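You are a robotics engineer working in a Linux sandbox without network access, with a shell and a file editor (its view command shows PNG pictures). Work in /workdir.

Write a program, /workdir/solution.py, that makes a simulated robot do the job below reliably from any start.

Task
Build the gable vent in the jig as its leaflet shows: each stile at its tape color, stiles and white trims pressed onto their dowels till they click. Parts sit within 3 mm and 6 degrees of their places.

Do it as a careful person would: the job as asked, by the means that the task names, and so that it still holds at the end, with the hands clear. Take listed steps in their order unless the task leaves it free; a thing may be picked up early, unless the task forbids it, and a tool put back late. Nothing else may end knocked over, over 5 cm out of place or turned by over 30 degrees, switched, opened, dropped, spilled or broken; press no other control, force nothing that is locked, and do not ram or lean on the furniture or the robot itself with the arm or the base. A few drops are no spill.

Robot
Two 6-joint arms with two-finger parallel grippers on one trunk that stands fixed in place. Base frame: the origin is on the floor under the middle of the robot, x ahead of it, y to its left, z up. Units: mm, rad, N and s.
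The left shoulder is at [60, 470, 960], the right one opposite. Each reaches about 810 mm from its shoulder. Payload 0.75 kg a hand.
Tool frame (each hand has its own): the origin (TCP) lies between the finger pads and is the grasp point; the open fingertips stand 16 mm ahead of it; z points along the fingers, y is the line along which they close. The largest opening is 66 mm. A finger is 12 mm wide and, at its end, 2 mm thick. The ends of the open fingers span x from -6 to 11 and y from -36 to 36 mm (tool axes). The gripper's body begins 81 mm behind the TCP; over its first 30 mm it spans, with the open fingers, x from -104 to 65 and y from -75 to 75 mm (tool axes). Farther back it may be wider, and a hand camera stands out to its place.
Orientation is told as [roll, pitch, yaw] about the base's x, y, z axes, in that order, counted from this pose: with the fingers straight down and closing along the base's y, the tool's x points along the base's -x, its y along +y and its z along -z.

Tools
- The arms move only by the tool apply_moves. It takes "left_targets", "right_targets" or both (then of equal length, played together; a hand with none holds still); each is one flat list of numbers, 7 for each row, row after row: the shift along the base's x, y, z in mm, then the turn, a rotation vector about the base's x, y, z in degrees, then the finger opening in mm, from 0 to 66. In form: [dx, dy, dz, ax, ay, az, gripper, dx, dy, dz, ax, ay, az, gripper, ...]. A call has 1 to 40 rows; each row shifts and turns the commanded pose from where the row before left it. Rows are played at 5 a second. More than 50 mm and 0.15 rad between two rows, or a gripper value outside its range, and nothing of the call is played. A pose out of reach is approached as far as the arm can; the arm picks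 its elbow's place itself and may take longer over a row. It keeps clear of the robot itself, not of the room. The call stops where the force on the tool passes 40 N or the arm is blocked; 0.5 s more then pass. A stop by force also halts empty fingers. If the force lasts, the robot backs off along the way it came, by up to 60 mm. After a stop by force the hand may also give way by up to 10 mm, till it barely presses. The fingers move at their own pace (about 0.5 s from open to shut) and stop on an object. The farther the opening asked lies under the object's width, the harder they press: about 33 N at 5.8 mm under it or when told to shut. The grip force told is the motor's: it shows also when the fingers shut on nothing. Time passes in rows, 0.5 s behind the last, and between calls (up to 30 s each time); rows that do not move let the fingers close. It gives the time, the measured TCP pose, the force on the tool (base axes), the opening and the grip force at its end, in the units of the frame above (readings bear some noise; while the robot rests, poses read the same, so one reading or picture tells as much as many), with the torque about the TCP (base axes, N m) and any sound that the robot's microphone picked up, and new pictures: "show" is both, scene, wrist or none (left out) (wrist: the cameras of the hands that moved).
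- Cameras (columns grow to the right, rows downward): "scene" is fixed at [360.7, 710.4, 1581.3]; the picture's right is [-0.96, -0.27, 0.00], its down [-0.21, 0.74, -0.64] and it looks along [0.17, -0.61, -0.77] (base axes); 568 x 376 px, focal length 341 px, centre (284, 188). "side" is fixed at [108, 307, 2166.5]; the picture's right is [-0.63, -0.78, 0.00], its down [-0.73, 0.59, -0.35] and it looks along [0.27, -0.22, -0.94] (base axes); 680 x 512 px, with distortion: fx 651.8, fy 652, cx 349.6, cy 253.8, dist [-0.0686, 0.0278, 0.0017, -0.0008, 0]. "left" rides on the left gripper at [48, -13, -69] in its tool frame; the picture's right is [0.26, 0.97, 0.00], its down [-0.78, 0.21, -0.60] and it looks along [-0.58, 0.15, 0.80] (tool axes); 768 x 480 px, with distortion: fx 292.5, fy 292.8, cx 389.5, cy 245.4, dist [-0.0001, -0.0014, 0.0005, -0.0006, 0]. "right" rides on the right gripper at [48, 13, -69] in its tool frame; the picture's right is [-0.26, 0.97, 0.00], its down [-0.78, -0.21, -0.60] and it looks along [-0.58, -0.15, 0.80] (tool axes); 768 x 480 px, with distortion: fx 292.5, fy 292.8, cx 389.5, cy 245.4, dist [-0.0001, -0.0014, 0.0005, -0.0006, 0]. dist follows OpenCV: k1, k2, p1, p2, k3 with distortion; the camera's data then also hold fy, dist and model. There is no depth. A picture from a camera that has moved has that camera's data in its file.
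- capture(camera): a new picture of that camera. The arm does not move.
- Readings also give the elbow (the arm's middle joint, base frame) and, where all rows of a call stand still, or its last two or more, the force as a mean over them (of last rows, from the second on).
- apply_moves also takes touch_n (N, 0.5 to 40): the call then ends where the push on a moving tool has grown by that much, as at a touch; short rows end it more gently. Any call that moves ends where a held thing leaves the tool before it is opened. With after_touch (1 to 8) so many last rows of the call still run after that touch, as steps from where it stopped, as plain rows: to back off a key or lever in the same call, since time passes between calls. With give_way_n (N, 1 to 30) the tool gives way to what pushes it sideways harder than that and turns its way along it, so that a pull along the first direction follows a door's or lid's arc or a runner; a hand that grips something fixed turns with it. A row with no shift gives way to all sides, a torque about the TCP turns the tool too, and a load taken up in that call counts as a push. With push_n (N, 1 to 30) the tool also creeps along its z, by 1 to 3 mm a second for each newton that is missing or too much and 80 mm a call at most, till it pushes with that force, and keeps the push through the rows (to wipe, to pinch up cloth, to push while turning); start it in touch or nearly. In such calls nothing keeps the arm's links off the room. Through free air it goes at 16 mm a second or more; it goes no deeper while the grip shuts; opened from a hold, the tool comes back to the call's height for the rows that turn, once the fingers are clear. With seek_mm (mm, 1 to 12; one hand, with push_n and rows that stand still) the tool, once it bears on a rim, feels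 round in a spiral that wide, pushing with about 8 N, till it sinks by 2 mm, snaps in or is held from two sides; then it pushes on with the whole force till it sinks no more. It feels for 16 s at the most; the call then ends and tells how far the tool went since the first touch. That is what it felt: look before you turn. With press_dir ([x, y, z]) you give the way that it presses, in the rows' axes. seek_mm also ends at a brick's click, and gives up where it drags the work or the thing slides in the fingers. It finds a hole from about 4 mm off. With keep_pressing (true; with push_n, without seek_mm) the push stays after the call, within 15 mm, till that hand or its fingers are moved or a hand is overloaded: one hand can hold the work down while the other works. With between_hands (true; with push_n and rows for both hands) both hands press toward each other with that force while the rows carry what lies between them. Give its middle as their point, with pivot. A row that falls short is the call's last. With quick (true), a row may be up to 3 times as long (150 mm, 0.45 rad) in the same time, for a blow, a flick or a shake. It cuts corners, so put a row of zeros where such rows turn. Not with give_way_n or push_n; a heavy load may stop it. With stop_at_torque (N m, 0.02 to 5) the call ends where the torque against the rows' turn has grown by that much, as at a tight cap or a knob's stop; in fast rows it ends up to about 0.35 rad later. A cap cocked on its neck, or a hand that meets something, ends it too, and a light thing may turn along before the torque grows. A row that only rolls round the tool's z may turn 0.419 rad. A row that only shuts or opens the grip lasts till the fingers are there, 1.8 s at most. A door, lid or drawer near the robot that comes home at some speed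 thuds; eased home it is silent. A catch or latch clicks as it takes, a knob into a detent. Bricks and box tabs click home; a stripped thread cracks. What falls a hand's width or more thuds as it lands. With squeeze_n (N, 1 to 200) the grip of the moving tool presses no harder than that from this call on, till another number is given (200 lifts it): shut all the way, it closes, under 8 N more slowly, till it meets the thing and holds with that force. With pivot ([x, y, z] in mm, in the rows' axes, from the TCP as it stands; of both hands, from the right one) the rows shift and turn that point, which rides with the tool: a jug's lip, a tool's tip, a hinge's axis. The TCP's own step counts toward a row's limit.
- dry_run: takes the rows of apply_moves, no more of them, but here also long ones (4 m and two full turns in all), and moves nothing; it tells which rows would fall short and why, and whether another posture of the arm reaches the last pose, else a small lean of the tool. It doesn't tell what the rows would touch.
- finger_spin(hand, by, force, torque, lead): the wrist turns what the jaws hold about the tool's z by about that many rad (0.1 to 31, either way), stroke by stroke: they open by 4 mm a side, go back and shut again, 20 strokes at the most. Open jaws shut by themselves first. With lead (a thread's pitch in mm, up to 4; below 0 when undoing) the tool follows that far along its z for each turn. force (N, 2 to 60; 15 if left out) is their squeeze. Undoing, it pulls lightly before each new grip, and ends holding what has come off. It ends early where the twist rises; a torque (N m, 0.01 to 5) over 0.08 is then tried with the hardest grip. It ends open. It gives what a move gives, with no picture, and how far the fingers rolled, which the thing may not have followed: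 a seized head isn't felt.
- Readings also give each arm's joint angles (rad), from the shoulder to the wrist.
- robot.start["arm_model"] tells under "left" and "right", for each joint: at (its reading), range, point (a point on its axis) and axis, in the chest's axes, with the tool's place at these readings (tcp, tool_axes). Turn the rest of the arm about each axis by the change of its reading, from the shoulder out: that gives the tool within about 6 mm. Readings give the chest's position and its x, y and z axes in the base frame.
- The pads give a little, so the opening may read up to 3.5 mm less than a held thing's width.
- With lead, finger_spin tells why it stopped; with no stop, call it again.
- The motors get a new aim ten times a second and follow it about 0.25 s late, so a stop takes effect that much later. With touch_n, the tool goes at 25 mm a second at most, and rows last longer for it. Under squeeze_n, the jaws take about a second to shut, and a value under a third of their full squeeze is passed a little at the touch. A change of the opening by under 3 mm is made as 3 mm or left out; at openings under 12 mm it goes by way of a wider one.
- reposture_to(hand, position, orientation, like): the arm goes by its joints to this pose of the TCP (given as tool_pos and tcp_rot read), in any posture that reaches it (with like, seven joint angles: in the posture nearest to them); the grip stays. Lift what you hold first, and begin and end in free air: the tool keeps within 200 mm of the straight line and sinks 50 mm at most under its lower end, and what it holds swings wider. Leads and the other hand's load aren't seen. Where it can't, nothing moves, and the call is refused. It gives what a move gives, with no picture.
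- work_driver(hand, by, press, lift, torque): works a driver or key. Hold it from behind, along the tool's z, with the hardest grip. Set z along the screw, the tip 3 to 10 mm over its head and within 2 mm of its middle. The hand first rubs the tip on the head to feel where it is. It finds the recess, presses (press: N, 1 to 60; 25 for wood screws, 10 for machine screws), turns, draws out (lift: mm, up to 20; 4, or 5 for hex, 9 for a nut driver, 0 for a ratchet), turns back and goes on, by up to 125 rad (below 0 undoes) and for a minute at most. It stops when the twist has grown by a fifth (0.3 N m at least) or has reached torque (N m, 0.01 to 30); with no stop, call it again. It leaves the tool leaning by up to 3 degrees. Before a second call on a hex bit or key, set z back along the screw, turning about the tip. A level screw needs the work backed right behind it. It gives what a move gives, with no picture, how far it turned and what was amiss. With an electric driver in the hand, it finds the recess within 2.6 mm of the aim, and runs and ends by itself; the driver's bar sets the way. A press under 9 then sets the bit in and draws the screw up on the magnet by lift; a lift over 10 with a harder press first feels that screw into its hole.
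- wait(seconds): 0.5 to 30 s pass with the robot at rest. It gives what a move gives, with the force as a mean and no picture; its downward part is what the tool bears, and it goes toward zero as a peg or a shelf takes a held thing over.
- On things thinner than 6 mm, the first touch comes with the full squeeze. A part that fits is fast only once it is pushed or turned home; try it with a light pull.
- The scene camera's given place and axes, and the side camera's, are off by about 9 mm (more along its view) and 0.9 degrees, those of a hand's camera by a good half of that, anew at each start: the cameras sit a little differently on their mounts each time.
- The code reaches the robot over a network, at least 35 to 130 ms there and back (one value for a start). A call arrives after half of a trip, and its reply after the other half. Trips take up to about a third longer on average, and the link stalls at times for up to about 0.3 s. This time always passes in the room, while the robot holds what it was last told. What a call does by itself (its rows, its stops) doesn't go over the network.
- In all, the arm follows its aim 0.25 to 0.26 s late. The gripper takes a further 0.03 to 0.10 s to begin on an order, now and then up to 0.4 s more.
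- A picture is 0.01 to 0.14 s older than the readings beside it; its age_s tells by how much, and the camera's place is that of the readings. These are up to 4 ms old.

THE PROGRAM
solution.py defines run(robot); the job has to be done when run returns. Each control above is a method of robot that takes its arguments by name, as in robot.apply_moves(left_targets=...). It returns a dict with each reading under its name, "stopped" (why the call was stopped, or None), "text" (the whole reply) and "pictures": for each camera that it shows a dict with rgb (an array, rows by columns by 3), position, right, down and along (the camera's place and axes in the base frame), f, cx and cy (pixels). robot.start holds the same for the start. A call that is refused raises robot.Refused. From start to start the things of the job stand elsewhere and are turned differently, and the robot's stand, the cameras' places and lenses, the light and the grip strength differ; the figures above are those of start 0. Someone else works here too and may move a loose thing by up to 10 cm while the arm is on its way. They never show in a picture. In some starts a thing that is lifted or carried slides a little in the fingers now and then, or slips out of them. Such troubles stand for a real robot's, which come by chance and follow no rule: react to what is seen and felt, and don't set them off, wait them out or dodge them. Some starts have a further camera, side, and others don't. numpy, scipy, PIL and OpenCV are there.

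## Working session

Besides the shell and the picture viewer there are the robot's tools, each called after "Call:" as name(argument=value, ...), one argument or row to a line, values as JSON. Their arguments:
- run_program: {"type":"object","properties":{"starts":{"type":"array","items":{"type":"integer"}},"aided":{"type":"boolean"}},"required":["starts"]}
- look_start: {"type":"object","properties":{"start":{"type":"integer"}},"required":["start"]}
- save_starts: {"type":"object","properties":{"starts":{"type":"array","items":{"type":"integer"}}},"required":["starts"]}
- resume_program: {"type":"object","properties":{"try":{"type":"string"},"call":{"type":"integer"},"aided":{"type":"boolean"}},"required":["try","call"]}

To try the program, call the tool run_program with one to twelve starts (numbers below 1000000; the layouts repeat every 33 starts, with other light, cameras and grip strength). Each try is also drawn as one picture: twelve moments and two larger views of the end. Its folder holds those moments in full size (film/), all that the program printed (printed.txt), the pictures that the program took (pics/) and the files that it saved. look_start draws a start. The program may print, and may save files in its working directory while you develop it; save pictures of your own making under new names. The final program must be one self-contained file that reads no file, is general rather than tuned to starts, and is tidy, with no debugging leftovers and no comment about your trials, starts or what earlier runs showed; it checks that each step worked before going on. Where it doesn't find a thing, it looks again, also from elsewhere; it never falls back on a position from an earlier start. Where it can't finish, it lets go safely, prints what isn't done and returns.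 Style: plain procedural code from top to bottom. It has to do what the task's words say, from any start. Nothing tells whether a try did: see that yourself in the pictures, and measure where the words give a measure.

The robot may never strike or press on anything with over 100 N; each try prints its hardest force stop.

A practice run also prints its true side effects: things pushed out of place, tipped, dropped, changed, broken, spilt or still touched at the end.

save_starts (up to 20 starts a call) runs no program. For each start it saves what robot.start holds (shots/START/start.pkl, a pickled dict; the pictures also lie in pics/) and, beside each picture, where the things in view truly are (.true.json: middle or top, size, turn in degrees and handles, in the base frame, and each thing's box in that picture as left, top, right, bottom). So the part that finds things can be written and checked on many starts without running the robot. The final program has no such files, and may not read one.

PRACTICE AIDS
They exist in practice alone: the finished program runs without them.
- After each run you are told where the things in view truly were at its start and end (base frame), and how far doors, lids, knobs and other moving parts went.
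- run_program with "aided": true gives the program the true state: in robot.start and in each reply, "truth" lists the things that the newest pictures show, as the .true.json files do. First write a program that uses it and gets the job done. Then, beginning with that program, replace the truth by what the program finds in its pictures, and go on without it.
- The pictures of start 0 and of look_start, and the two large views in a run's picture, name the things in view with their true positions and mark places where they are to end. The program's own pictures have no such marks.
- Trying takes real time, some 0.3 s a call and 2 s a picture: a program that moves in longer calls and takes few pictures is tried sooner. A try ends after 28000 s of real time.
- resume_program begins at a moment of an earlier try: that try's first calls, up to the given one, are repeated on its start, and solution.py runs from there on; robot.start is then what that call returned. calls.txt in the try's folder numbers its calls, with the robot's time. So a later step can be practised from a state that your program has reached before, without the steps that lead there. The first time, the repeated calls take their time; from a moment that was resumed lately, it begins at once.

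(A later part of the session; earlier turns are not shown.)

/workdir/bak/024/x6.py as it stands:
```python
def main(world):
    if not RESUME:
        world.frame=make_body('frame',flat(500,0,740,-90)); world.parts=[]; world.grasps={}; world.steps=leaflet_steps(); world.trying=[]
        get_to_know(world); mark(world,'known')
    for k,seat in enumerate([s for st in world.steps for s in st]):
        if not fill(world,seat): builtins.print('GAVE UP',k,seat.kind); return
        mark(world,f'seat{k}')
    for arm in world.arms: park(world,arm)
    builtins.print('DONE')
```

```bash
cd /workdir && sed -n 1,150p dev/p8_plan.py
```

```text
# ---------------------------------------------------------------- where the parts go

def make_seat(kind, T, depth, clicks=False):
    """A place in the frame's axes. The part goes in along its own z, and is guided over the last `depth` mm."""
    return Bag(kind=kind, T=T, depth=depth, clicks=clicks, part=None, tries=0, snaps=0, pushes=0)


def leaflet_seats():
    """The seats in the leaflet's order; within a step the ones that others would hinder come first."""
    top, across = FRAME_H + STILE_H, spin(EZ, 90)
    slot = shift(0, 0, FRAME_H) @ spin(EY, -SLAT_LEAN) @ shift(0, 0, 4 * np.tan(np.radians(SLAT_LEAN))) @ across
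    return ([make_seat(kind, shift(0, y, FRAME_H), 14.0, True) for kind, y in (("green stile", 79), ("blue stile", -79))]
            + [make_seat("end board", shift(x, 0, FRAME_H) @ across, STILE_H) for x in (END_SLOT_X, -END_SLOT_X)]
            + [make_seat("slat", shift(x, 0, 0) @ slot, 57.5) for x in SLOT_X[::-1]]
            + [make_seat("long trim", shift(0, y, top), DOWEL_H, True) for y in (DOWEL_Y, -DOWEL_Y)]
            + [make_seat("short trim", shift(x, 0, top) @ across, DOWEL_H, True) for x in (END_SLOT_X, -END_SLOT_X)])


def twins(kind):
    """Turns after which a part looks and fits the same."""
    middle = (SHAPES[kind].lo + SHAPES[kind].hi) / 2
    axes = [] if "stile" in kind else [EX, EY, EZ] if kind == "slat" else [EZ]
    return [np.eye(4)] + [shift(middle) @ spin(axis, 180) @ shift(-middle) for axis in axes]


# ---------------------------------------------------------------- ways to hold a part

def grasp_at(tip, approach, closing, width, cost):
    """The grasp with the fingertips at a point, and the same with the hand turned round."""
    return [(pose(np.column_stack([np.cross(y, approach), y, approach]), tip - FINGER_TIP * approach), width, cost)
            for y in (closing, -closing)]


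def face_grasps(shape, closing, angles, step):
    """Grasps on two opposite faces; `closing` is the part's axis between them."""
    size, middle, up = shape.hi - shape.lo, (shape.lo + shape.hi) / 2, 3 - closing
    weight = 4.5e-6 * size.prod()
    rows = []
    for angle in np.radians(angles):
        approach = np.sin(angle) * EX - np.cos(angle) * np.eye(3)[up]
        for depth in (28.0, 17.0) if size[up] > 40 and np.cos(angle) > 0.5 and closing == 1 else (min(28.0, size[up] - 4),):
            rise = -np.cos(angle) * (depth - size[up] / 2)
            length = min(30.0, (size[up] / 2 - rise * np.sign(np.cos(angle))) / max(abs(np.cos(angle)), 0.01))
            for x in np.arange(-6, 7) * step:
                tip = middle + (x + 0.5 * length * approach[0]) * EX + rise * np.eye(3)[up]
                strain = weight * abs(x) / (5.5 * length + 44)
                if max(abs(tip[0]), abs(x) + 0.5 * length * abs(approach[0])) < size[0] / 2 - 7 and strain < 0.9:
                    cost = 8 * strain ** 2 + abs(x) / 80 + (30 - length) / 20 + 0.6 * (depth < 20)
                    rows += grasp_at(tip, approach, np.eye(3)[closing], size[closing], cost)
    return rows


def dowel_grasps(shape):
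    """Grasps on a dowel, which leave the hand free to lean any way."""
    rows = []
    for lo, hi in shape.boxes[1:]:
        for bearing in np.radians(np.arange(0, 360, 15)):
            for lean in np.radians([35, 50, 62]):
                level = np.array([np.cos(bearing), np.sin(bearing), 0])
                approach = np.sin(lean) * level - np.cos(lean) * EZ
                tip = np.r_[(lo + hi)[:2] / 2, lo[2] + 1.5 + 5 * np.sin(lean)] + 4 * level
                strain = 4.5e-6 * (shape.hi - shape.lo).prod() * abs(tip[0]) * (abs(level[0]) / 60 + 1 / 260)
                if strain < 0.9:
                    rows += grasp_at(tip, approach, np.cross(EZ, level), 6.0, 5 + 8 * strain ** 2)
    return rows


def make_grasps(kind):
    shape = SHAPES[kind]
    step = 20.0 if shape.hi[0] > 100 else 18.0
    rows = face_grasps(shape, 1, list(range(-70, 71, 10)) + [90, -90, 120, -120, 150, -150, 180], step)
    rows += [(T, width, cost + 1) for T, width, cost in face_grasps(shape, 2, range(0, 360, 30), 2 * step)]
    rows += dowel_grasps(shape)
    T, width, cost = (np.array(column) for column in zip(*rows))
    keep = box_clearance(placed_balls(T, BODY_BALLS), boxes_of([make_body(kind)])) > 6
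    return Bag(T=T[keep], width=width[keep], cost=cost[keep], penalty=np.zeros((2, keep.sum())), passes=None)


def grasp_distances(grasps, T):
    return (np.linalg.norm(grasps.T[:, :3, 3] - T[:3, 3], axis=1)
            + 50 * np.linalg.norm(grasps.T[:, :3, :3] - T[:3, :3], axis=(1, 2)))


def grasps_of(world, kind):
    if kind not in world.grasps:
        world.grasps[kind] = make_grasps(kind)
    return world.grasps[kind]


# ---------------------------------------------------------------- planning the way from hand to hand

FINGER_GAP = 4.0
BACK_OFF = 45.0


def posture_cost(q, slack):
    """Joints near their ends cost, and so does a stretched elbow, at which the arm is hard to steer."""
    room = leeway(q)
    cost = 2.5 * ramp(-room, -0.22, 0) ** 2 + ramp(np.abs(q[..., 3]), 1.2, 2.9) + 1.5 * ramp(-q[..., 2], -0.95, -0.42)
    return np.where(room > -slack, cost, np.inf)


def reach_cost(arm, tools, *others, slack=0.0):
    """Joint readings and cost for tool poses from which the tool also has to glide to the other poses."""
    q = joints_for(arm, tools)
    cost = posture_cost(q, slack)
    for other in others:
        beside = joints_for(arm, other)
        cost = np.where(np.abs(beside - q).max(-1) < 0.7, np.maximum(cost, posture_cost(beside, slack)), np.inf)
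    return q, cost


def hand_room(world, arm, q, openings, but):
    """Room round the empty hand and its arm; the hand's body counts as a little larger than it is."""
    room = np.zeros(len(q))
    for opening in np.unique(openings):
        hand = np.vstack([finger_balls(opening), BODY_BALLS + (0, 0, 0, 5)])
        for rows in np.array_split(np.flatnonzero(openings == opening), len(q) // 1500 + 1):
            room[rows] = room_clearance(world, arm_balls(arm, q[rows], hand), but) if len(rows) else 0
    return room


def raised(tools, height):
    """Tool poses moved upwards without moving across the pads."""
    closing = tools[..., :3, 1]
    moved = tools.copy()
    moved[..., :3, 3] += height * unit(EZ - closing * closing[..., 2:])
    return moved


def resting_costs(world, arm, part, poses, tight=False):
    """Cost of each grasp for taking the part up from, or setting it down at, each of these poses.

    A tight grasp, on the way to which the fingers may brush something, is a last resort; so is a steeply rolled one."""
    grasps = grasps_of(world, part.kind)
    tools = np.array(poses)[:, None] @ grasps.T
    q, cost = reach_cost(arm, tools, raised(tools, 40), tools @ shift(0, 0, -BACK_OFF))
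    roll = np.abs(tools[..., 2, 1])
    cost += 100 * np.maximum(roll - 0.6, 0)
    ok = np.isfinite(cost) & (tools[..., 2, 2] < -0.2) & (roll < (0.85 if tight else 0.6))
    openings = np.broadcast_to(np.minimum(grasps.width + 2 * FINGER_GAP, WIDE_OPEN), ok.shape)
    room, least = np.full(ok.shape, np.inf), -6.0 if tight else 0.3
    for height in (0, 14, 30):
        room[ok] = np.minimum(room[ok], hand_room(world, arm, joints_for(arm, raised(tools[ok], height)), openings[ok], [part]))
        ok &= room > least
    return np.where(ok, cost + 1.5 * ramp(-room, -2.2, 0) + (room < 0.3) * (50 + 60 * (room < -3) + 6 * ramp(-room, 0, 6)), np.inf)
```

```bash
cd /workdir && sed -n 150,279p dev/p8_plan.py
```

```text
def entries(seat):
    """The ways to leave a part in its seat, as (tilt, height, cost).

    A long part that no hand can hold level over its dowels is hung on their tips, tilted towards the robot."""
    heights = (1.0, 4.0) if seat.clicks else np.arange(2, seat.depth - 18, 6)
    tilts = {"long trim": (6, 12, 18, 24), "green stile": (6, 12), "blue stile": (6, 12)}.get(seat.kind, ())
    return ([(0, h, 2.5 * h / seat.depth) for h in heights]
            + [(side * t, seat.depth - 5.0, 3 + t / 5) for t in tilts for side in (-1, 1)])


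def tilted(world, seat, tilt):
    return world.frame.T @ seat.T @ shift(0, 0, seat.depth) @ spin(EX, tilt) @ shift(0, 0, -seat.depth)


def seating_costs(world, arm, part, seat, grasps, slack=0.0):
    """For each grasp: the cost of seating the part, with the twin and tilt to use and the height at which to let go."""
    best = Bag(cost=np.full(len(grasps.T), np.inf), entry=np.zeros((len(grasps.T), 3)))
    for k, twin in enumerate(twins(part.kind)):
        for tilt, height, extra in entries(seat):
            place = tilted(world, seat, tilt)
            tools, over = (place @ shift(0, 0, h) @ twin @ grasps.T for h in (height, seat.depth + 10))
            q, cost = reach_cost(arm, tools, over, tools @ shift(0, 0, -BACK_OFF), slack=slack)
            rows = np.flatnonzero((cost + extra < best.cost) & (tools[:, :3, 2] @ place[:3, 2] < 3 * slack - 0.2))
            room = hand_room(world, arm, q[rows], grasps.width[rows] + 6, [part])
            cost[rows] += extra + 4 * ramp(-room, -1, 1)
            rows = rows[(room > 1 - 80 * slack) & (cost[rows] < best.cost[rows])]
            best.cost[rows], best.entry[rows] = cost[rows], (k, tilt, height)
    return best


def rough_hand(opening):
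    fingers = [(0, side * (opening / 2 + 0.18 * (FINGER_TIP - z)), z, 6 + 0.24 * (FINGER_TIP - z))
               for side in (-1, 1) for z in (10, -4, -22, -46)]
    return np.vstack([fingers, BODY_BALLS[[0, 2, 4, 5, 7, 9, 10, 12]] + (0, 0, 0, 8)])


def as_seated(world, poses):
    """Which of these poses are about level and lie along the frame."""
    return (poses[:, 2, 2] > 0.99) & (poses[:, :3, 0] @ world.frame.T[:3, 0] > 0.93)


def find_passes(world, kind):
    """Which left grasp can take over from which right one, and at which poses of the part."""
    grasps, count = grasps_of(world, kind), 700
    x = world.frame.T[0, 3]
    poses = np.tile(np.eye(4), (count, 1, 1))
    poses[:, :3, :3] = Rotation.from_quat(world.dice.normal(size=(count, 4))).as_matrix()
    poses[::10, :3, :3] = world.frame.T[:3, :3] @ turns(2, world.dice.uniform(-0.3, 0.3, count // 10))
    poses[:, :3, 3] = world.dice.uniform((x - 90, -120, 880), (x + 20, 120, 990), (count, 3))
    poses = poses @ shift(-(SHAPES[kind].lo + SHAPES[kind].hi) / 2)
    poses = poses[placed_balls(poses, part_balls(SHAPES[kind]))[..., 2].min(1) > 850]
    tools = poses[:, None] @ grasps.T
    usable = (carry_tools(tools, -120)[..., 2] > 890) & (as_seated(world, poses)[:, None] | ~may_swivel(kind, grasps.width))
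    fits = [usable & (leeway(joints_for(arm, tools)) > 0.12) for arm in world.arms]
    ways = fits[0].T.astype(np.float32) @ fits[1].astype(np.float32)
    hands = np.array([placed_balls(T, rough_hand(min(w + 20, WIDE_OPEN))) for T, w in zip(grasps.T, grasps.width)], np.float32)
    hands[..., :3] -= hands[..., :3].mean((0, 1))
    room = np.full(ways.shape, -1.0)
    for i in range(len(hands)):
        room[i, ways[i] > 1] = ball_clearance(hands[ways[i] > 1], hands[i]) if (ways[i] > 1).any() else []
    return Bag(poses=poses, fits=fits, cost=np.where(room > 6, 3 + 3 / np.maximum(ways, 1) + ramp(-room, -16, -6), np.inf))


def carry_tools(tools, z):
    return tools[..., :3, 3] + z * tools[..., :3, 2]


def free_places(world, part, rests, count):
    """Poses in which the part could be set down on the table, clear of everything."""
    x, balls = world.frame.T[0, 3], part_balls(part.shape)
    poses = np.array([flat(x + dx, y, 0, yaw) @ rest for rest in rests
                      for dx in (-80, -20, 40) for y in range(-540, 541, 60) for yaw in range(0, 360, 30)])
    spots = placed_balls(poses, balls)
    good = (box_clearance(spots, boxes_of(standing(world, [part]))) > 22) & (spots[..., 0].min(1) > table_edge(world))
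    return world.dice.permutation(poses[good])[:count]


def plan_ways(world, part, seat, by_table):
    """For each arm and grasp: what it costs to get the part seated from there, directly or after a change of grasp."""
    grasps = grasps_of(world, part.kind)
    if grasps.passes is None:
        grasps.passes = find_passes(world, part.kind)
    holding = grasps.cost + grasps.penalty
    direct = np.array([seating_costs(world, arm, part, seat, grasps).cost for arm in world.arms]) + 2 * holding
    ways = Bag(cost=direct.copy(), holding=holding, regrasp=np.full(holding.shape, np.inf),
               move=np.full(holding.shape, "", object), choice=np.zeros(holding.shape, int))

    def offer(a, move, costs):
        total = costs.min(1) + holding[a]
        better = total < ways.regrasp[a]
        ways.regrasp[a, better], ways.move[a, better], ways.choice[a, better] = total[better], move, costs.argmin(1)[better]
        ways.cost[a] = np.minimum(direct[a], ways.regrasp[a])

    ways.places = free_places(world, part, resting_poses(part.kind)[:1], 260) if by_table else []
    resting = [resting_costs(world, arm, part, ways.places) for arm in world.arms] if len(ways.places) else None
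    for _ in range(3):
        offer(0, "pass", grasps.passes.cost + ways.cost[1])
        offer(1, "pass", grasps.passes.cost.T + ways.cost[0])
        if resting is not None:
            onward = np.min([(resting[a] + ways.cost[a]).min(1) for a in (0, 1)], 0)
            for a in (0, 1):
                offer(a, "set down", resting[a].T + onward + 4)
    return ways


def above_table(part):
    """The part's pose, lifted if it was measured as lying lower than the table."""
    return shift(0, 0, max(0, TABLE_Z - corners_of(part)[:, 2].min())) @ part.T


def skewed_poses(part):
    """The part's pose and, with their costs, poses into which closing fingers would turn it on the table."""
    free = part.rack is None and "stile" not in part.kind and corners_of(part)[:, 2].max() < TABLE_Z + 24
    skews = (0, -14, 14, -27, 27) if free else (0,)
    centre = middle_of(part)
    return [shift(centre) @ spin(EZ, skew) @ shift(-centre) @ above_table(part) for skew in skews], np.abs(skews) / 4.0


def plan_pick(world, parts, ways):
    """The cheapest way to take up one of the parts."""
    best = Bag(cost=np.inf)
    for part in parts:
        poses, extra = skewed_poses(part)
        for a, arm in enumerate(world.arms):
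            costs = resting_costs(world, arm, part, poses, True) + ways.cost[a] + extra[:, None]
            k, g = np.unravel_index(np.argmin(costs), costs.shape)
            if costs[k, g] < best.cost:
                best = Bag(step="pick up", cost=costs[k, g], part=part, arm=arm, grasp=g, skew=heading(poses[k] @ inv(part.T)))
    return best
```

```bash
cd /workdir && sed -n 1,356p dev/p5_move.py
```

```text
# ---------------------------------------------------------------- keeping clear

def finger_corners(opening, side, back=-81.0, grow=0.0):
    return np.array([(x * (5 + 0.22 * (FINGER_TIP - z) + grow), side * (opening / 2 + y), z + (z > 0) * grow)
                     for z in (FINGER_TIP, back) for x in (-1, 1)
                     for y in (-grow, 2.1 + 0.366 * (FINGER_TIP - z) + grow)])


def finger_balls(opening):
    """Points (x, y, z, radius) that outline the two fingers."""
    balls = []
    for z in (16, 9, 2, -6, -15, -26, -38, -52, -67):
        half, thick = 5 + 0.22 * (FINGER_TIP - z), 2.1 + 0.366 * (FINGER_TIP - z)
        r = thick / 2
        for x in (-max(half - r, 0.4 * half), max(half - r, 0.4 * half)):
            balls += [(x, side * (opening / 2 + r), z - (z > 15) * r, r) for side in (-1, 1)]
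    return np.array(balls)


BODY_BALLS = np.array([(0, y, -103, 27) for y in (-56, -28, 0, 28, 56)]
                      + [(x, 0, z, 28) for x in (-82, -45) for z in (-104, -130)]
                      + [(50, 0, -76, 25), (42, 0, -108, 25), (0, 0, -140, 38), (0, 0, -175, 40)], float)


def part_balls(shape):
    size = shape.hi - shape.lo
    r = size.min() / 2
    spots = [np.linspace(lo + r, hi - r, int(np.ceil((hi - lo - 2 * r) / max(1.5 * r, 14))) + 1)
             for lo, hi in zip(shape.lo, shape.hi)]
    points = np.stack(np.meshgrid(*spots), -1).reshape(-1, 3)
    return np.column_stack([points, np.full(len(points), 1.15 * r)])


def placed_balls(T, balls):
    centres = balls[:, :3] @ np.swapaxes(T[..., :3, :3], -1, -2) + T[..., None, :3, 3]
    return np.concatenate([centres, np.broadcast_to(balls[:, 3:], centres.shape[:-1] + (1,))], -1)


def hand_balls(opening, held=None, hold=None):
    balls = [finger_balls(opening), BODY_BALLS]
    if held is not None:
        balls.append(placed_balls(hold, part_balls(held.shape)))
    return np.vstack(balls)


def arm_balls(arm, q, hand):
    """Balls over the hand (given in tool axes) and the arm's links, for joint readings q."""
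    elbow, wrist, T = chain(arm, q + arm.offsets)
    links = [wrist + t * (elbow - wrist) for t in (0, 0.25, 0.5, 0.75, 1)] + [0.75 * elbow + 0.25 * arm.shoulder]
    links = carry(arm.base, np.stack(links, -2))
    links = np.concatenate([links, np.full(links.shape[:-1] + (1,), 48.0)], -1)
    return np.concatenate([placed_balls(arm.base @ T, hand), links], -2)


def boxes_of(bodies):
    """The bodies' bounding boxes, ready for box_clearance."""
    rows = [(b.T[:3, :3], carry(b.T, (lo + hi) / 2), (hi - lo) / 2) for b in bodies for lo, hi in b.shape.boxes]
    return Bag(axes=np.hstack([R for R, _, _ in rows]), middle=np.concatenate([c @ R for R, c, _ in rows]),
               half=np.concatenate([h for _, _, h in rows]))


def blocks_of(body):
    """Like boxes_of for one body, but the rack is told block by block."""
    shape = Bag(boxes=[(p.min(0), p.max(0)) for p in body.shape.blocks]) if body.kind == "rack" else body.shape
    return boxes_of([Bag(T=body.T, shape=shape)])


def box_clearance(balls, boxes):
    d = np.abs(balls[..., :3].astype(np.float32) @ boxes.axes.astype(np.float32) - boxes.middle.astype(np.float32))
    d = (d - boxes.half.astype(np.float32)).reshape(d.shape[:-1] + (-1, 3))
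    deepest = np.maximum(np.maximum(d[..., 0], d[..., 1]), d[..., 2])
    d = np.maximum(d, 0) ** 2
    d = np.sqrt(d[..., 0] + d[..., 1] + d[..., 2]) + np.minimum(deepest, 0)
    return (d.min(-1) - balls[..., 3]).min(-1)


def overlap(a, b):
    """How deep (mm) two bodies reach into each other, their dowels aside."""
    main = boxes_of([Bag(T=b.T, shape=Bag(boxes=b.shape.boxes[:1]))])
    return -box_clearance(placed_balls(a.T, part_balls(a.shape)) * (1, 1, 1, 0.87), main)


def ball_clearance(balls, others):
    d2 = (balls[..., :3] ** 2).sum(-1)[..., None] + (others[:, :3] ** 2).sum(-1) - 2 * balls[..., :3] @ others[:, :3].T
    return ((np.sqrt(np.maximum(d2, 0)) - others[:, 3]).min(-1) - balls[..., 3]).min(-1)


def other_arm(world, arm):
    return world.arms[1] if arm is world.arms[0] else world.arms[0]


def standing(world, but=()):
    """All that stands or lies about, apart from what the hands hold."""
    skip = {id(b) for b in but} | {id(arm.held) for arm in world.arms}
    return [b for b in world.fixtures + world.parts if id(b) not in skip]


def solids(world, but=()):
    return [b for b in standing(world, but) if b.solid]


def room_clearance(world, balls, but=()):
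    return np.minimum(box_clearance(balls, boxes_of(standing(world, but))), (balls[..., 2] - balls[..., 3]).min(-1) - TABLE_Z)


def own_balls(arm, q=None):
    return arm_balls(arm, arm.q if q is None else q, hand_balls(max(arm.opening, arm.grip), arm.held, arm.hold))


def clearance(world, arm, q):
    """Room (mm) round an arm and its load at joint readings q, from the other arm too."""
    balls, other = own_balls(arm, q), other_arm(world, arm)
    taken = own_balls(other, np.array([other.q] + other.claims)).reshape(-1, 4)
    return np.minimum(room_clearance(world, balls), ball_clearance(balls, taken))


def may_swivel(kind, width):
    """Whether the grip is on a dowel round which the part would swing if it were tilted."""
    return ("stile" in kind) & (width < 7)


def table_edge(world):
    return world.frame.T[0, 3] - 125


def route(world, arm, goal, margin=25.0, tilt=22.0):
    """Corners of a way in joint space that keeps clear of everything, and a load over the table; or None."""
    ends = np.array([arm.q, goal])
    end_room, end_tools = clearance(world, arm, ends), tool_at(arm, ends)
    keep_level = arm.held is not None and may_swivel(arm.held.kind, arm.width)

    def clear(a, b):
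        q = np.linspace(a, b, int(np.abs((b - a) * LEVERS).sum() / 25) + 2)
        tools = tool_at(arm, q)
        if keep_level and (tools @ arm.hold)[:, 2, 2].min() < np.cos(np.radians(tilt)):
            return False
        if arm.held is not None and margin > 20:
            x = (np.concatenate([end_tools, tools]) @ arm.hold)[:, 0, 3]
            if x.min() < min(x[0] - 10, x[1] - 10, table_edge(world) + 10):
                return False
        away = np.linalg.norm(tools[:, None, :3, 3] - end_tools[:, :3, 3], axis=2)
        need = np.minimum(margin, (end_room - 3 + 0.15 * away).min(1))
        return all((clearance(world, arm, q[k::4]) >= need[k::4]).all() for k in range(min(4, len(q))))

    if clear(*ends):
        return [goal]
    sides = []
    for end in ends:
        T = tool_at(arm, end)
        moved = [shift(0, 0, up) @ T @ shift(0, 0, -back) for up, back in ((50, 0), (0, 70), (50, 70), (120, 60), (60, 160))]
        sides.append([end] + [q for q in joints_for(arm, np.array(moved)) if leeway(q) > 0 and clear(end, q)])
    pairs = sorted(((i + j, i, j) for i in range(len(sides[0])) for j in range(len(sides[1]))))[1:]
    for _, i, j in pairs:
        if clear(sides[0][i], sides[1][j]):
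            return [sides[0][i]] * (i > 0) + [sides[1][j]] * (j > 0) + [goal]
    for size in np.linspace(0.2, 1.0, 120):
        i, j = (int(world.dice.integers(len(s))) for s in sides)
        via = ends[0] + world.dice.random(6) * (ends[1] - ends[0]) + size * world.dice.normal([0, -0.4, 0.1, 0, 0, 0], 0.4)
        if keep_level:
            midway = between(*end_tools, [world.dice.uniform(0.3, 0.7)])[0]
            via = joints_for(arm, shift(size * world.dice.normal((0, 0, 80), 50)) @ midway)
        if leeway(via) > 0 and clear(sides[0][i], via) and clear(via, sides[1][j]):
            return [sides[0][i]] * (i > 0) + [via] + [sides[1][j]] * (j > 0) + [goal]
    return None


# ---------------------------------------------------------------- moving
# A joint stands off its command by its sag and, against its way of moving, by the play that friction gives it.

PLAY = np.array([4.0, 10.0, 6.5, 1.5, 1.0, 3.0]) / 1000


class Setback(Exception):
    """A step did not go as planned."""


def note_reply(world, reply):
    heard = " ".join(line for line in reply["text"].splitlines() if line.startswith("heard"))
    world.snaps += heard.count("snap") + heard.count("click")
    world.pops += heard.count("pop")
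    for arm in world.arms:
        take_readings(arm, reply)
        if arm.held is not None:
            arm.held.T = tool_at(arm) @ arm.hold


def send(world, arm, aims, **options):
    """Plays commanded poses, one a row. Gives the reason if the robot stopped early."""
    rows, last = [], arm.aim
    for T in aims:
        step = np.r_[T[:3, 3] - last[:3, 3], np.degrees(rotvec(T @ inv(last)))]
        n = int(max(np.linalg.norm(step[:3]) / 48, np.linalg.norm(step[3:]) / 8.3)) + 1
        rows += [np.r_[step / n, arm.grip]] * n
        last = T
    for first in range(0, len(rows), 40):
        targets = {arm.side + "_targets": np.concatenate(rows[first:first + 40]).tolist()}
        reply = world.robot.apply_moves(**targets, **options)
        note_reply(world, reply)
        if reply["stopped"]:
            arm.aim, arm.unsure = arm.read.copy(), True
            return reply["stopped"]
        if "out of reach" in reply["text"]:
            guess_command(arm)
            return "out of reach"
    arm.aim = last
    if "push_n" in options:
        guess_command(arm)
    return None


def usual_sag(q):
    upper, fore = np.sin(q[..., 1] + 0.2), np.sin(q[..., 1] + q[..., 2])
    none = np.zeros_like(upper)
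    return -np.stack([none, 7 * upper + 11 * fore, 14 * fore, none, none, none], -1) / 1000


def follow(world, arm, path, learn=0.5, **options):
    """Takes the joints through these readings, one a row, allowing for sag and play."""
    start, way, last, aims = arm.q, arm.way, arm.q, []
    for q in path:
        way, last = np.where(np.abs(q - last) * LEVERS > 0.1, np.sign(q - last), way), q
        aims.append(q + usual_sag(q) + arm.sag + way * PLAY)
    aims = np.array(aims)
    aims[:, 2] = np.maximum(aims[:, 2], 0.25)
    stopped = send(world, arm, chain(arm, aims)[2], **options)
    world.log.append((arm.side, start, path[-1], arm.q, solve(arm, arm.aim), way, arm.force, stopped))  #dev
    for hand in world.arms:
        if hand.held is not None and hand.opening < min(hand.width, np.min(hand.held.shape.hi - hand.held.shape.lo)) - 4.2:
            part, hand.held = hand.held, None
            part.astray = True
            raise Setback("the %s has slipped out of the %s hand" % (part.kind, hand.side))
    if stopped and "touch_n" not in options:
        raise Setback(stopped)
    arm.way = way
    arm.sag = np.clip(arm.sag + learn * (path[-1] - arm.q), -0.02, 0.02)


def eased(n):
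    t = np.arange(1, n + 1) / n
    return 0.5 * t + 0.5 * t * t * (3 - 2 * t)


def swing(world, arm, goal):
    """Moves to joint readings on a straight line in joint space."""
    if arm.unsure:
        take_command(world, arm)
    poses = tool_at(arm, np.linspace(arm.q, goal, 9))
    far, turn = np.sum([gap(a, b) for a, b in zip(poses, poses[1:])], 0)
    pace = 1.0 if arm.held is None else 0.7
    n = int(max(far / 36, turn / 6.2) / pace) + 1
    follow(world, arm, arm.q + eased(n)[:, None] * (goal - arm.q))
    arm.unsure |= gap(tool_at(arm), poses[-1])[0] > 9 or np.abs(arm.q - goal).max() > 0.035


def travel(world, arm, T):
    """Takes the tool to a pose in free air, round whatever is in the way."""
    goal = joints_for(arm, T)
    if leeway(goal) < -0.03:
        raise Setback("out of reach")
    make_room(world, arm, [T])
    corners = route(world, arm, goal)
    if corners is None:
        park(world, other_arm(world, arm))
        corners = route(world, arm, goal) or route(world, arm, goal, 10.0, 40.0) or route(world, arm, goal, 10.0, 180.0)
    if corners is None:
        raise Setback("no free way")
    for q in corners:
        swing(world, arm, q)


def park(world, arm):
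    """Draws an arm back to its own side."""
    outward = 1 if arm.side == "left" else -1
    rest = np.array([-0.25 * outward, -0.25, 1.85, 0, 1.5, 0])
    for q in route(world, arm, rest) or route(world, arm, rest, 10.0) or []:
        swing(world, arm, q)


def between(A, B, t):
    step = np.r_[B[:3, 3] - A[:3, 3], rotvec(B @ inv(A))]
    return np.array([nudged(A, k * step, A[:3, 3]) for k in t])


def glide(world, arm, *poses, pace=12.0, learn=0.5, **options):
    """Moves the tool on straight lines through these poses, by so many mm a row."""
    corners, lines = [tool_at(arm), *poses], []
    for A, B in zip(corners, corners[1:]):
        far, turn = gap(A, B)
        lines.append(between(A, B, eased(int(max(far, 3 * turn) / pace) + 1)))
    path = joints_for(arm, np.concatenate(lines))
    if np.abs(np.diff(np.vstack([arm.q, path]), axis=0)).max() > 0.6:
        raise Setback("the wrist would have to turn over")
    follow(world, arm, path, learn, **options)


def tool_miss(arm, T):
    """How far the fingers, or the ends of what they hold, are from where they would be with the tool at T."""
    spots = np.array([(-15.0, 0, 0), (15, 0, 16)])
    if arm.held is not None:
        spots = carry(arm.hold, [arm.held.shape.lo * (0.7, 0, 0), arm.held.shape.hi * (0.7, 0, 0)])
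    return np.linalg.norm(carry(tool_at(arm), spots) - carry(T, spots), axis=1).max()


def settle(world, arm, T, within=0.9, tries=6):
    """Corrects the joints till the tool stands at T. Gives what is left of the miss."""
    goal = joints_for(arm, T)
    for _ in range(tries):
        if tool_miss(arm, T) < within:
            break
        follow(world, arm, [goal], learn=0.5)
    return tool_miss(arm, T)


def hover(world, arm, T, within=1.2, pace=8.0):
    """Glides to a pose in free air and makes sure that the tool has got there."""
    for _ in range(2):
        if arm.unsure:
            take_command(world, arm)
        glide(world, arm, T, pace=pace)
        if settle(world, arm, T, within, 4) < within + 3.5:
            return
        arm.unsure = True
    raise Setback("the %s hand does not get to its place" % arm.side)


def set_grip(world, arm, opening, **options):
    arm.grip = float(np.clip(opening, 0, WIDE_OPEN))
    send(world, arm, [arm.aim] * 3, **options)


def guess_command(arm):
    arm.aim = chain(arm, arm.q + usual_sag(arm.q) + arm.sag)[2]
    arm.unsure = True


def take_command(world, arm):
    """Makes the commanded pose a known one that leaves the arm where it is."""
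    arm.sag = np.zeros(6)
    guess_command(arm)
    angles = Rotation.from_matrix(arm.aim[:3, :3] @ np.diag([-1.0, 1.0, -1.0])).as_euler("xyz")
    try:
        note_reply(world, world.robot.reposture_to(hand=arm.side, position=arm.aim[:3, 3].tolist(),
                                                   orientation=angles.tolist(), like=list(arm.joints)))
    except world.robot.Refused:
        print("      reposture refused")  #dev
        return
    arm.unsure = False


def make_room(world, arm, tools):
    """Draws the other arm back if it is in the way of these tool poses."""
    other = other_arm(world, arm)
    if other.held is None and ball_clearance(own_balls(arm, joints_for(arm, np.array(tools))), own_balls(other)).min() < 25:
        park(world, other)
```

```bash
cd /workdir && cat dev/x6.py; cat dev/ed.py; grep -h "entry" runs/03[124]_*/log.txt runs/028*/log.txt | awk '{print $3}' | sort | uniq -c; for d in runs/03[124]_* runs/028*; do t=$(grep -h "entry" $d/log.txt | awk '$3!=0{printf "%s ",$3}'); [ -n "$t" ] && echo "$d $(( ${d##*start} % 33 )) $t"; done
```

```text
def main(world):
    if not RESUME:
        get_to_know(world); mark(world,'known')
    for k,seat in enumerate(world.seats):
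        if not fill(world,seat): builtins.print('GAVE UP',k,seat.kind); break
        mark(world,f'seat{k}')
    else: builtins.print('DONE',clicks_missing(world))
    finish(world)
def sub(f,a,b,n=1):
    f='/workdir/dev/'+f; s=open(f).read(); assert a in s,(f,a); open(f,'w').write(s.replace(a,b,n))
def cut(f,a,b,new):
    f='/workdir/dev/'+f; s=open(f).read(); i=s.index(a); j=s.index(b,i+1) if b else len(s); open(f,'w').write(s[:i]+new+s[j:])
    337 0.0
     10 12.0
      3 18.0
     29 24.0
runs/031_start137 5 12.0 24.0 
runs/031_start157 25 24.0 24.0 
runs/031_start162 30 24.0 
runs/031_start164 32 12.0 12.0 24.0 12.0 
runs/032_start169 4 12.0 18.0 
runs/032_start183 18 12.0 24.0 18.0 
runs/032_start191 26 24.0 
runs/034_start225 27 12.0 18.0 
runs/034_start234 3 12.0 
runs/034_start240 9 24.0 24.0 24.0 24.0 
runs/034_start260 29 12.0 24.0 
runs/028_start66 0 24.0 24.0 24.0 
runs/028_start75 9 24.0 24.0 24.0 24.0 24.0 24.0 24.0 24.0 24.0 24.0 24.0 24.0 24.0 24.0 
runs/028_start95 29 12.0 
```

```bash
cd /workdir && for d in runs/031_start137 runs/031_start157 runs/031_start162 runs/031_start164 runs/032_start169 runs/032_start183 runs/032_start191 runs/034_start225 runs/034_start234 runs/034_start260; do echo "== $d"; awk '/plan /{p=$0} /entry/{on=($3!=0); if(on)print p "  tilt " $3} /MARK|plan /{if(!/put in/)on=0} on&&/felt/{f=1;next} on&&f&&/seen at/{print;f=0} on&&/seated at|long trim:/{print; on=0}' $d/log.txt | cut -c1-110; done
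```

```text
== runs/031_start137
  plan green stile left w6x-80a0 17.9 put in 68  tilt 12.0
      seen at [-0.2 -0.2  9.2 -0.2 -0.8  9.1]
      seated at [0.2 0.1 1.8 0.2 0.4 1.8] [0.2 0.  0.1]
  plan long trim left w40x-60a40 19.1 put in 604  tilt 24.0
      seen at [-0.4 -0.6  9.2 -0.4 -0.9  8.9]
      seated at [-0.9 -0.2  1.8 -0.9  0.3  2.6] [ 0.2 -0.3  0.1]
== runs/031_start157
  plan long trim left w40x20a-30 14.5 put in 516  tilt 24.0
      seen at [-0.1  0.8  9.7 -0.1  3.  11.3]
      seen at [ 1.2 -2.8  6.8  1.1  1.1 13. ]
long trim: the long trim has shifted in the hand
  plan long trim left w40x-40a40 14.0 put in 578  tilt 24.0
      seen at [ 1.2  0.5  8.6  1.2  0.6 10. ]
      seen at [ 0.8  1.7 10.   0.8  0.9 10.4]
      seen at [ 0.3 -0.   8.6  0.3 -0.   8.6]
      seated at [-0.1  0.3  2.  -0.1 -0.2  1.5] [ 0.1  0.1 -0.1]
== runs/031_start162
  plan long trim left w40x-60a40 16.6 put in 740  tilt 24.0
      seen at [ 1.2  0.3  8.2  1.2 -0.1  9.1]
      seated at [-0.1  0.1  1.2 -0.1  0.5  1.4] [ 0.7 -0.   0.1]
== runs/031_start164
  plan green stile left w22x-36a30 9.5 put in 103  tilt 12.0
      seen at [ 1.2  1.7 12.3  1.2  1.5 12.7]
      seated at [-0.4 -1.7  2.1 -0.4 -2.1  1.8] [-2.8  0.1 -0.1]
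  plan blue stile left w22x-1a-10 6.8 put in 161  tilt 12.0
      seen at [ 1.5  0.7 12.7  1.5  1.3 12.1]
      seated at [ 0.5 -0.3  1.3  0.5  0.3  1.5] [ 0.2 -0.   0.2]
  plan long trim left w40x-0a30 11.5 put in 675  tilt 24.0
      seen at [ 0.7  0.3 10.1  0.7  0.2  8.7]
      seen at [ 1.   1.  10.1  1.   1.2  9.9]
      seen at [ 1.1  0.4 10.   1.1  0.5  9.1]
      seen at [ 0.6  1.  10.5  0.6  1.2 10.4]
long trim: the long trim does not go in
  plan long trim left w40x-40a40 11.2 put in 778  tilt 12.0
      seen at [ 0.3  0.2  6.1  0.3 -0.   6.8]
      seated at [0.4 0.8 1.7 0.4 1.1 1.4] [0.5 0.1 0.1]
== runs/032_start169
  plan green stile left w22x-16a30 6.7 put in 71  tilt 12.0
      seen at [-0.4  0.2  9.2 -0.4 -0.  10.2]
      seated at [-0.4 -0.3  1.3 -0.4 -0.2  1.7] [ 0.2 -0.1  0. ]
  plan long trim left w40x-0a20 10.3 put in 578  tilt 18.0
      seen at [ 0.3  0.1  8.8  0.3 -0.8  7.2]
      seen at [ 0.2 -0.3  8.6  0.2 -0.5  7.4]
      seen at [ 0.6  1.5 11.5  0.6  1.  10.4]
      seen at [ 0.9  0.7 10.8  0.9 -0.1  9.4]
long trim: the long trim does not go in
== runs/032_start183
  plan green stile left w22x-76a40 12.3 put in 70  tilt 12.0
      seen at [ 1.5  2.  13.4  1.4  2.9 16.2]
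      seated at [-0.3  1.2  0.6 -0.3  1.1  1.3] [ 0.7 -0.2 -0. ]
  plan long trim left w40x40a-40 13.2 put in 546  tilt 24.0
      seen at [ 2.1  3.9 11.5  2.1  4.1 12.9]
      seen at [-0.  -0.1 10.1 -0.  -0.4 11. ]
      seen at [ 0.6 -0.5 10.1  0.6 -0.1 10.8]
      seen at [ 1.4  0.3  9.7  1.4 -0.3 10. ]
long trim: the long trim does not go in
  plan long trim right w40x40a-40 12.1 put in 634  tilt 18.0
      seen at [-0.1 -0.   6.5 -0.1  0.4  6.5]
      seated at [ 0.5  0.8  1.7  0.5 -0.3  1.6] [ 0.8  0.  -0.3]
== runs/032_start191
  plan long trim left w40x80a-40 19.1 put in 574  tilt 24.0
      seen at [ 1.4  3.5 10.9  1.4  3.1 11.5]
      seen at [ 0.3  0.6  8.3  0.3 -0.4  8.4]
      seated at [-0.1  0.2  2.6 -0.1  0.1  1.7] [ 0.6  0.3 -0.1]
== runs/034_start225
  plan green stile left w22x-38a20 8.7 put in 69  tilt 12.0
      seen at [ 0.5 -0.3  9.4  0.5 -0.1 10.1]
      seated at [-0.5 -0.7  1.6 -0.5 -0.4  1.7] [ 0.1 -0.   0.1]
  plan long trim left w40x0a-30 9.9 put in 643  tilt 18.0
      seen at [ 0.4  0.2  7.2  0.4 -0.3  6.1]
      seated at [0.2 0.4 2.3 0.2 0.5 1.7] [0.5 0.2 0. ]
== runs/034_start234
  plan long trim left w40x0a-30 9.4 put in 599  tilt 12.0
      seen at [1.7 1.1 9.4 1.7 1.5 9.7]
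      seated at [0.2 1.3 2.  0.2 1.  1.7] [ 0.8  0.1 -0.1]
== runs/034_start260
  plan green stile left w22x-36a40 9.1 put in 67  tilt 12.0
      seen at [-0.4  2.5 13.3 -0.4  2.3 13.4]
      seated at [-0.7  0.3  1.6 -0.7  0.   2.1] [ 0.6 -0.1 -0.1]
  plan long trim left w40x20a-20 12.8 put in 574  tilt 24.0
      seen at [1.1 1.1 8.8 1.1 0.6 9.1]
      seated at [ 0.7  1.   2.8  0.7 -0.5  2.8] [ 0.3  0.  -0.5]
```

```bash
cd /workdir && cat dev/env.py; sed -n 1,200p dev/xlib.py | cut -c1-200; sed -n 728,752p runs/034_start240/calls.txt | tr '\n' ';'
```

```text
import glob,pickle,time,json,sys
for _f in sorted(glob.glob('/workdir/dev/p[0-9]_*.py'))+['/workdir/dev/dbg.py']:
    exec(compile(open(_f).read(),_f,'exec'))
np.set_printoptions(precision=2,suppress=True,linewidth=160)
def ld(f): return pickle.load(open(f,'rb'))

# ================= development helpers
import pickle, time, builtins
_LOG=open('log.txt','w',buffering=1)
def print(*a): builtins.print(*a,file=_LOG)
np.set_printoptions(precision=2, suppress=True, linewidth=200)
NAMES={'screen frame':'frame','blue taped stile':'blue stile','green taped stile':'green stile','cedar slat':'slat','slat rack':'rack','gable vent leaflet':'leaflet'}
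def truth_list(t): return t['things'] if isinstance(t,dict) else t
def dev_world(robot):
    world=make_world(robot); world.log=[]; world.n=0
    world.truth=truth_list(robot.start['truth']) if robot.start.get('truth') else None
    world.note=make_note(world)
    return world
def dump(world,name):
    w=Bag(**{k:v for k,v in vars(world).items() if k not in('robot','note','troubles')}); w.grasps={}
    pickle.dump(w,open(name,'wb'))
def overlay(view, res=None, bodies=(), sc=1.0, crop=None):
    im=view.rgb[:,:,::-1].copy()
    im=np.where(view.free[...,None]>0.99,im,im//2+np.array([40,0,0],np.uint8))
    im=cv2.resize(im,None,fx=sc,fy=sc,interpolation=cv2.INTER_CUBIC)
    es=[e for e in res.edges if e.view is view] if res is not None else [visible_edges(view,b,bodies) for b in bodies]
    for e in es:
        if not len(e.at): continue
        px=project(view,view.T,carry(e.body.T,e.at))[0]
        hit=getattr(e,'hit',np.ones(len(px)))
        for p,hh in zip(px,hit):
            q=(p+0.5)*sc-0.5
            cv2.circle(im,(int(q[0]*16),int(q[1]*16)),int(16*0.8),(255,255,0) if hh>0.12 else (255,0,255),-1,cv2.LINE_AA,4)
    if crop: im=im[int(crop[1]*sc):int(crop[3]*sc),int(crop[0]*sc):int(crop[2]*sc)]
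    return im

import re
RESUME=None
class Counting:
    def __init__(s,r): s.r=r; s.n=0; s.start=r.start; s.Refused=r.Refused
    def __getattr__(s,k):
        def f(**kw):
            s.n+=1; r=getattr(s.r,k)(**kw)
            x=[l for l in r.get('text','').split('\n') if l and not re.match(r'(time|left_|right_|chest|left joints|right joints|truth|stops so far)',l)] if k not in('capture','dry_run') else []
            if x: print('  >>',s.n,' | '.join(x)[:260])
            return r
        return f
def mark(world,name):
    world.calls=world.robot.n; dump(world,name+'.pkl'); print('MARK',name,world.calls)
def make_note(world):
    def note(name,view,result,*more):
        world.n+=1
        print('  ',world.n,name,*[m if isinstance(m,str) else np.round(m,2) for m in more])
        cv2.imwrite(f'v{world.n:03d}_{name}.jpg',overlay(view,result))
    return note
def run(robot):
    robot=Counting(robot)
    if RESUME:
        world=pickle.load(open('/workdir/runs/'+RESUME+'.pkl','rb')); world.robot=robot; world.troubles=(Setback,robot.Refused,ValueError); robot.n=world.calls; world.note=make_note(world)
    else: world=dev_world(robot)
    try: main(world)
    except Exception:
        import traceback; print(traceback.format_exc(limit=-4)); builtins.print('EXCEPTION')
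    dump(world,'world.pkl')
def part_of(world,kind,k=0): return [p for p in world.parts if p.kind==kind][k]
def err6(A,B): D=inv(B)@A; return np.r_[D[:3,3],np.degrees(rotvec(D))].round(1)
def truth_now(world,kind):
    r=world.robot.capture(camera='scene')
    return [(np.round(t['centre']).tolist(),round(t['yaw']),np.round(t['foot_top_z']).tolist()) for t in truth_list(r.get('truth') or []) if NAMES.get(t['name'],t['name'])==kind]
def save_view(v,name): pickle.dump(dict(rgb=v.rgb,T=v.T,free=v.free>0.5,side=v.arm.side,q=v.q,lens=v.arm.lens,opening=v.opening),open(name+'.pkl','wb'))
def xviews(world,arm,c,dist,tilts,n,name,sight=False):
    Q=view_points(world,arm,np.array(c,float),dist,tilts,3000); E=(tool_at(arm,Q)@arm.mount)[:,:3,3]; chosen=[0]
    for k in range(n-1): chosen.append(np.argmax(np.linalg.norm(E[:,None]-E[chosen],axis=2).min(1)))
    for k,i in enumerate(chosen):
        try: travel(world,arm,tool_at(arm,Q[i]))
        except Setback as e: print('skip',e); continue
        save_view(take_view(world,arm),f'{name}{k:02d}')
def dump_fit(world,part,starts,views,prior,anchors):
    B=[part,*anchors]+[b for b in standing(world,[part,*anchors]) if b.solid]
    pickle.dump(dict(bodies=[(b.kind,b.T) for b in B],anchors=len(anchors),starts=starts,prior=prior,views=[dict(rgb=cv2.imencode('.png',v.rgb)[1],T=v.T,free=np.packbits(v.free>0.5),side=v.arm.side,q=
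def gtxt(G,g):
    T=G.T[g]; tip=carry(T,(0,0,8)); return f"w{G.width[g]:.0f}x{tip[0]:.0f}a{np.degrees(np.arctan2(T[0,2],-T[2,2])):.0f}"
def pack(v): return dict(rgb=cv2.imencode('.png',v.rgb)[1],T=v.T,free=np.packbits(v.free>0.5),side=v.arm.side,q=v.q,lens=v.arm.lens,opening=v.opening)
def dump_search(world,part,views,area):
    pickle.dump(dict(bodies=[(b.kind,b.T) for b in [part]+[b for b in standing(world) if b.solid]],area=area,truth=truth_now(world,part.kind),views=[pack(v) for v in views]),open(f's{world.n+1:03d}.pk
728 1238.5 s capture;729 1238.6 s capture;730 1240.0 s apply_moves;731 1240.7 s apply_moves;732 1241.5 s apply_moves;733 1242.2 s apply_moves;734 1243.0 s apply_moves;735 1244.1 s apply_moves;736 1244.1 s capture;737 1244.2 s capture;738 1246.1 s apply_moves;739 1247.0 s apply_moves;740 1247.8 s apply_moves;741 1248.6 s apply_moves;742 1249.4 s apply_moves;743 1250.2 s apply_moves;744 1250.9 s reposture_to;745 1251.7 s apply_moves;746 1252.5 s apply_moves;747 1253.2 s apply_moves;748 1254.1 s apply_moves;749 1254.8 s apply_moves;750 1254.8 s capture;751 1257.8 s apply_moves;752 1258.9 s reposture_to;
```

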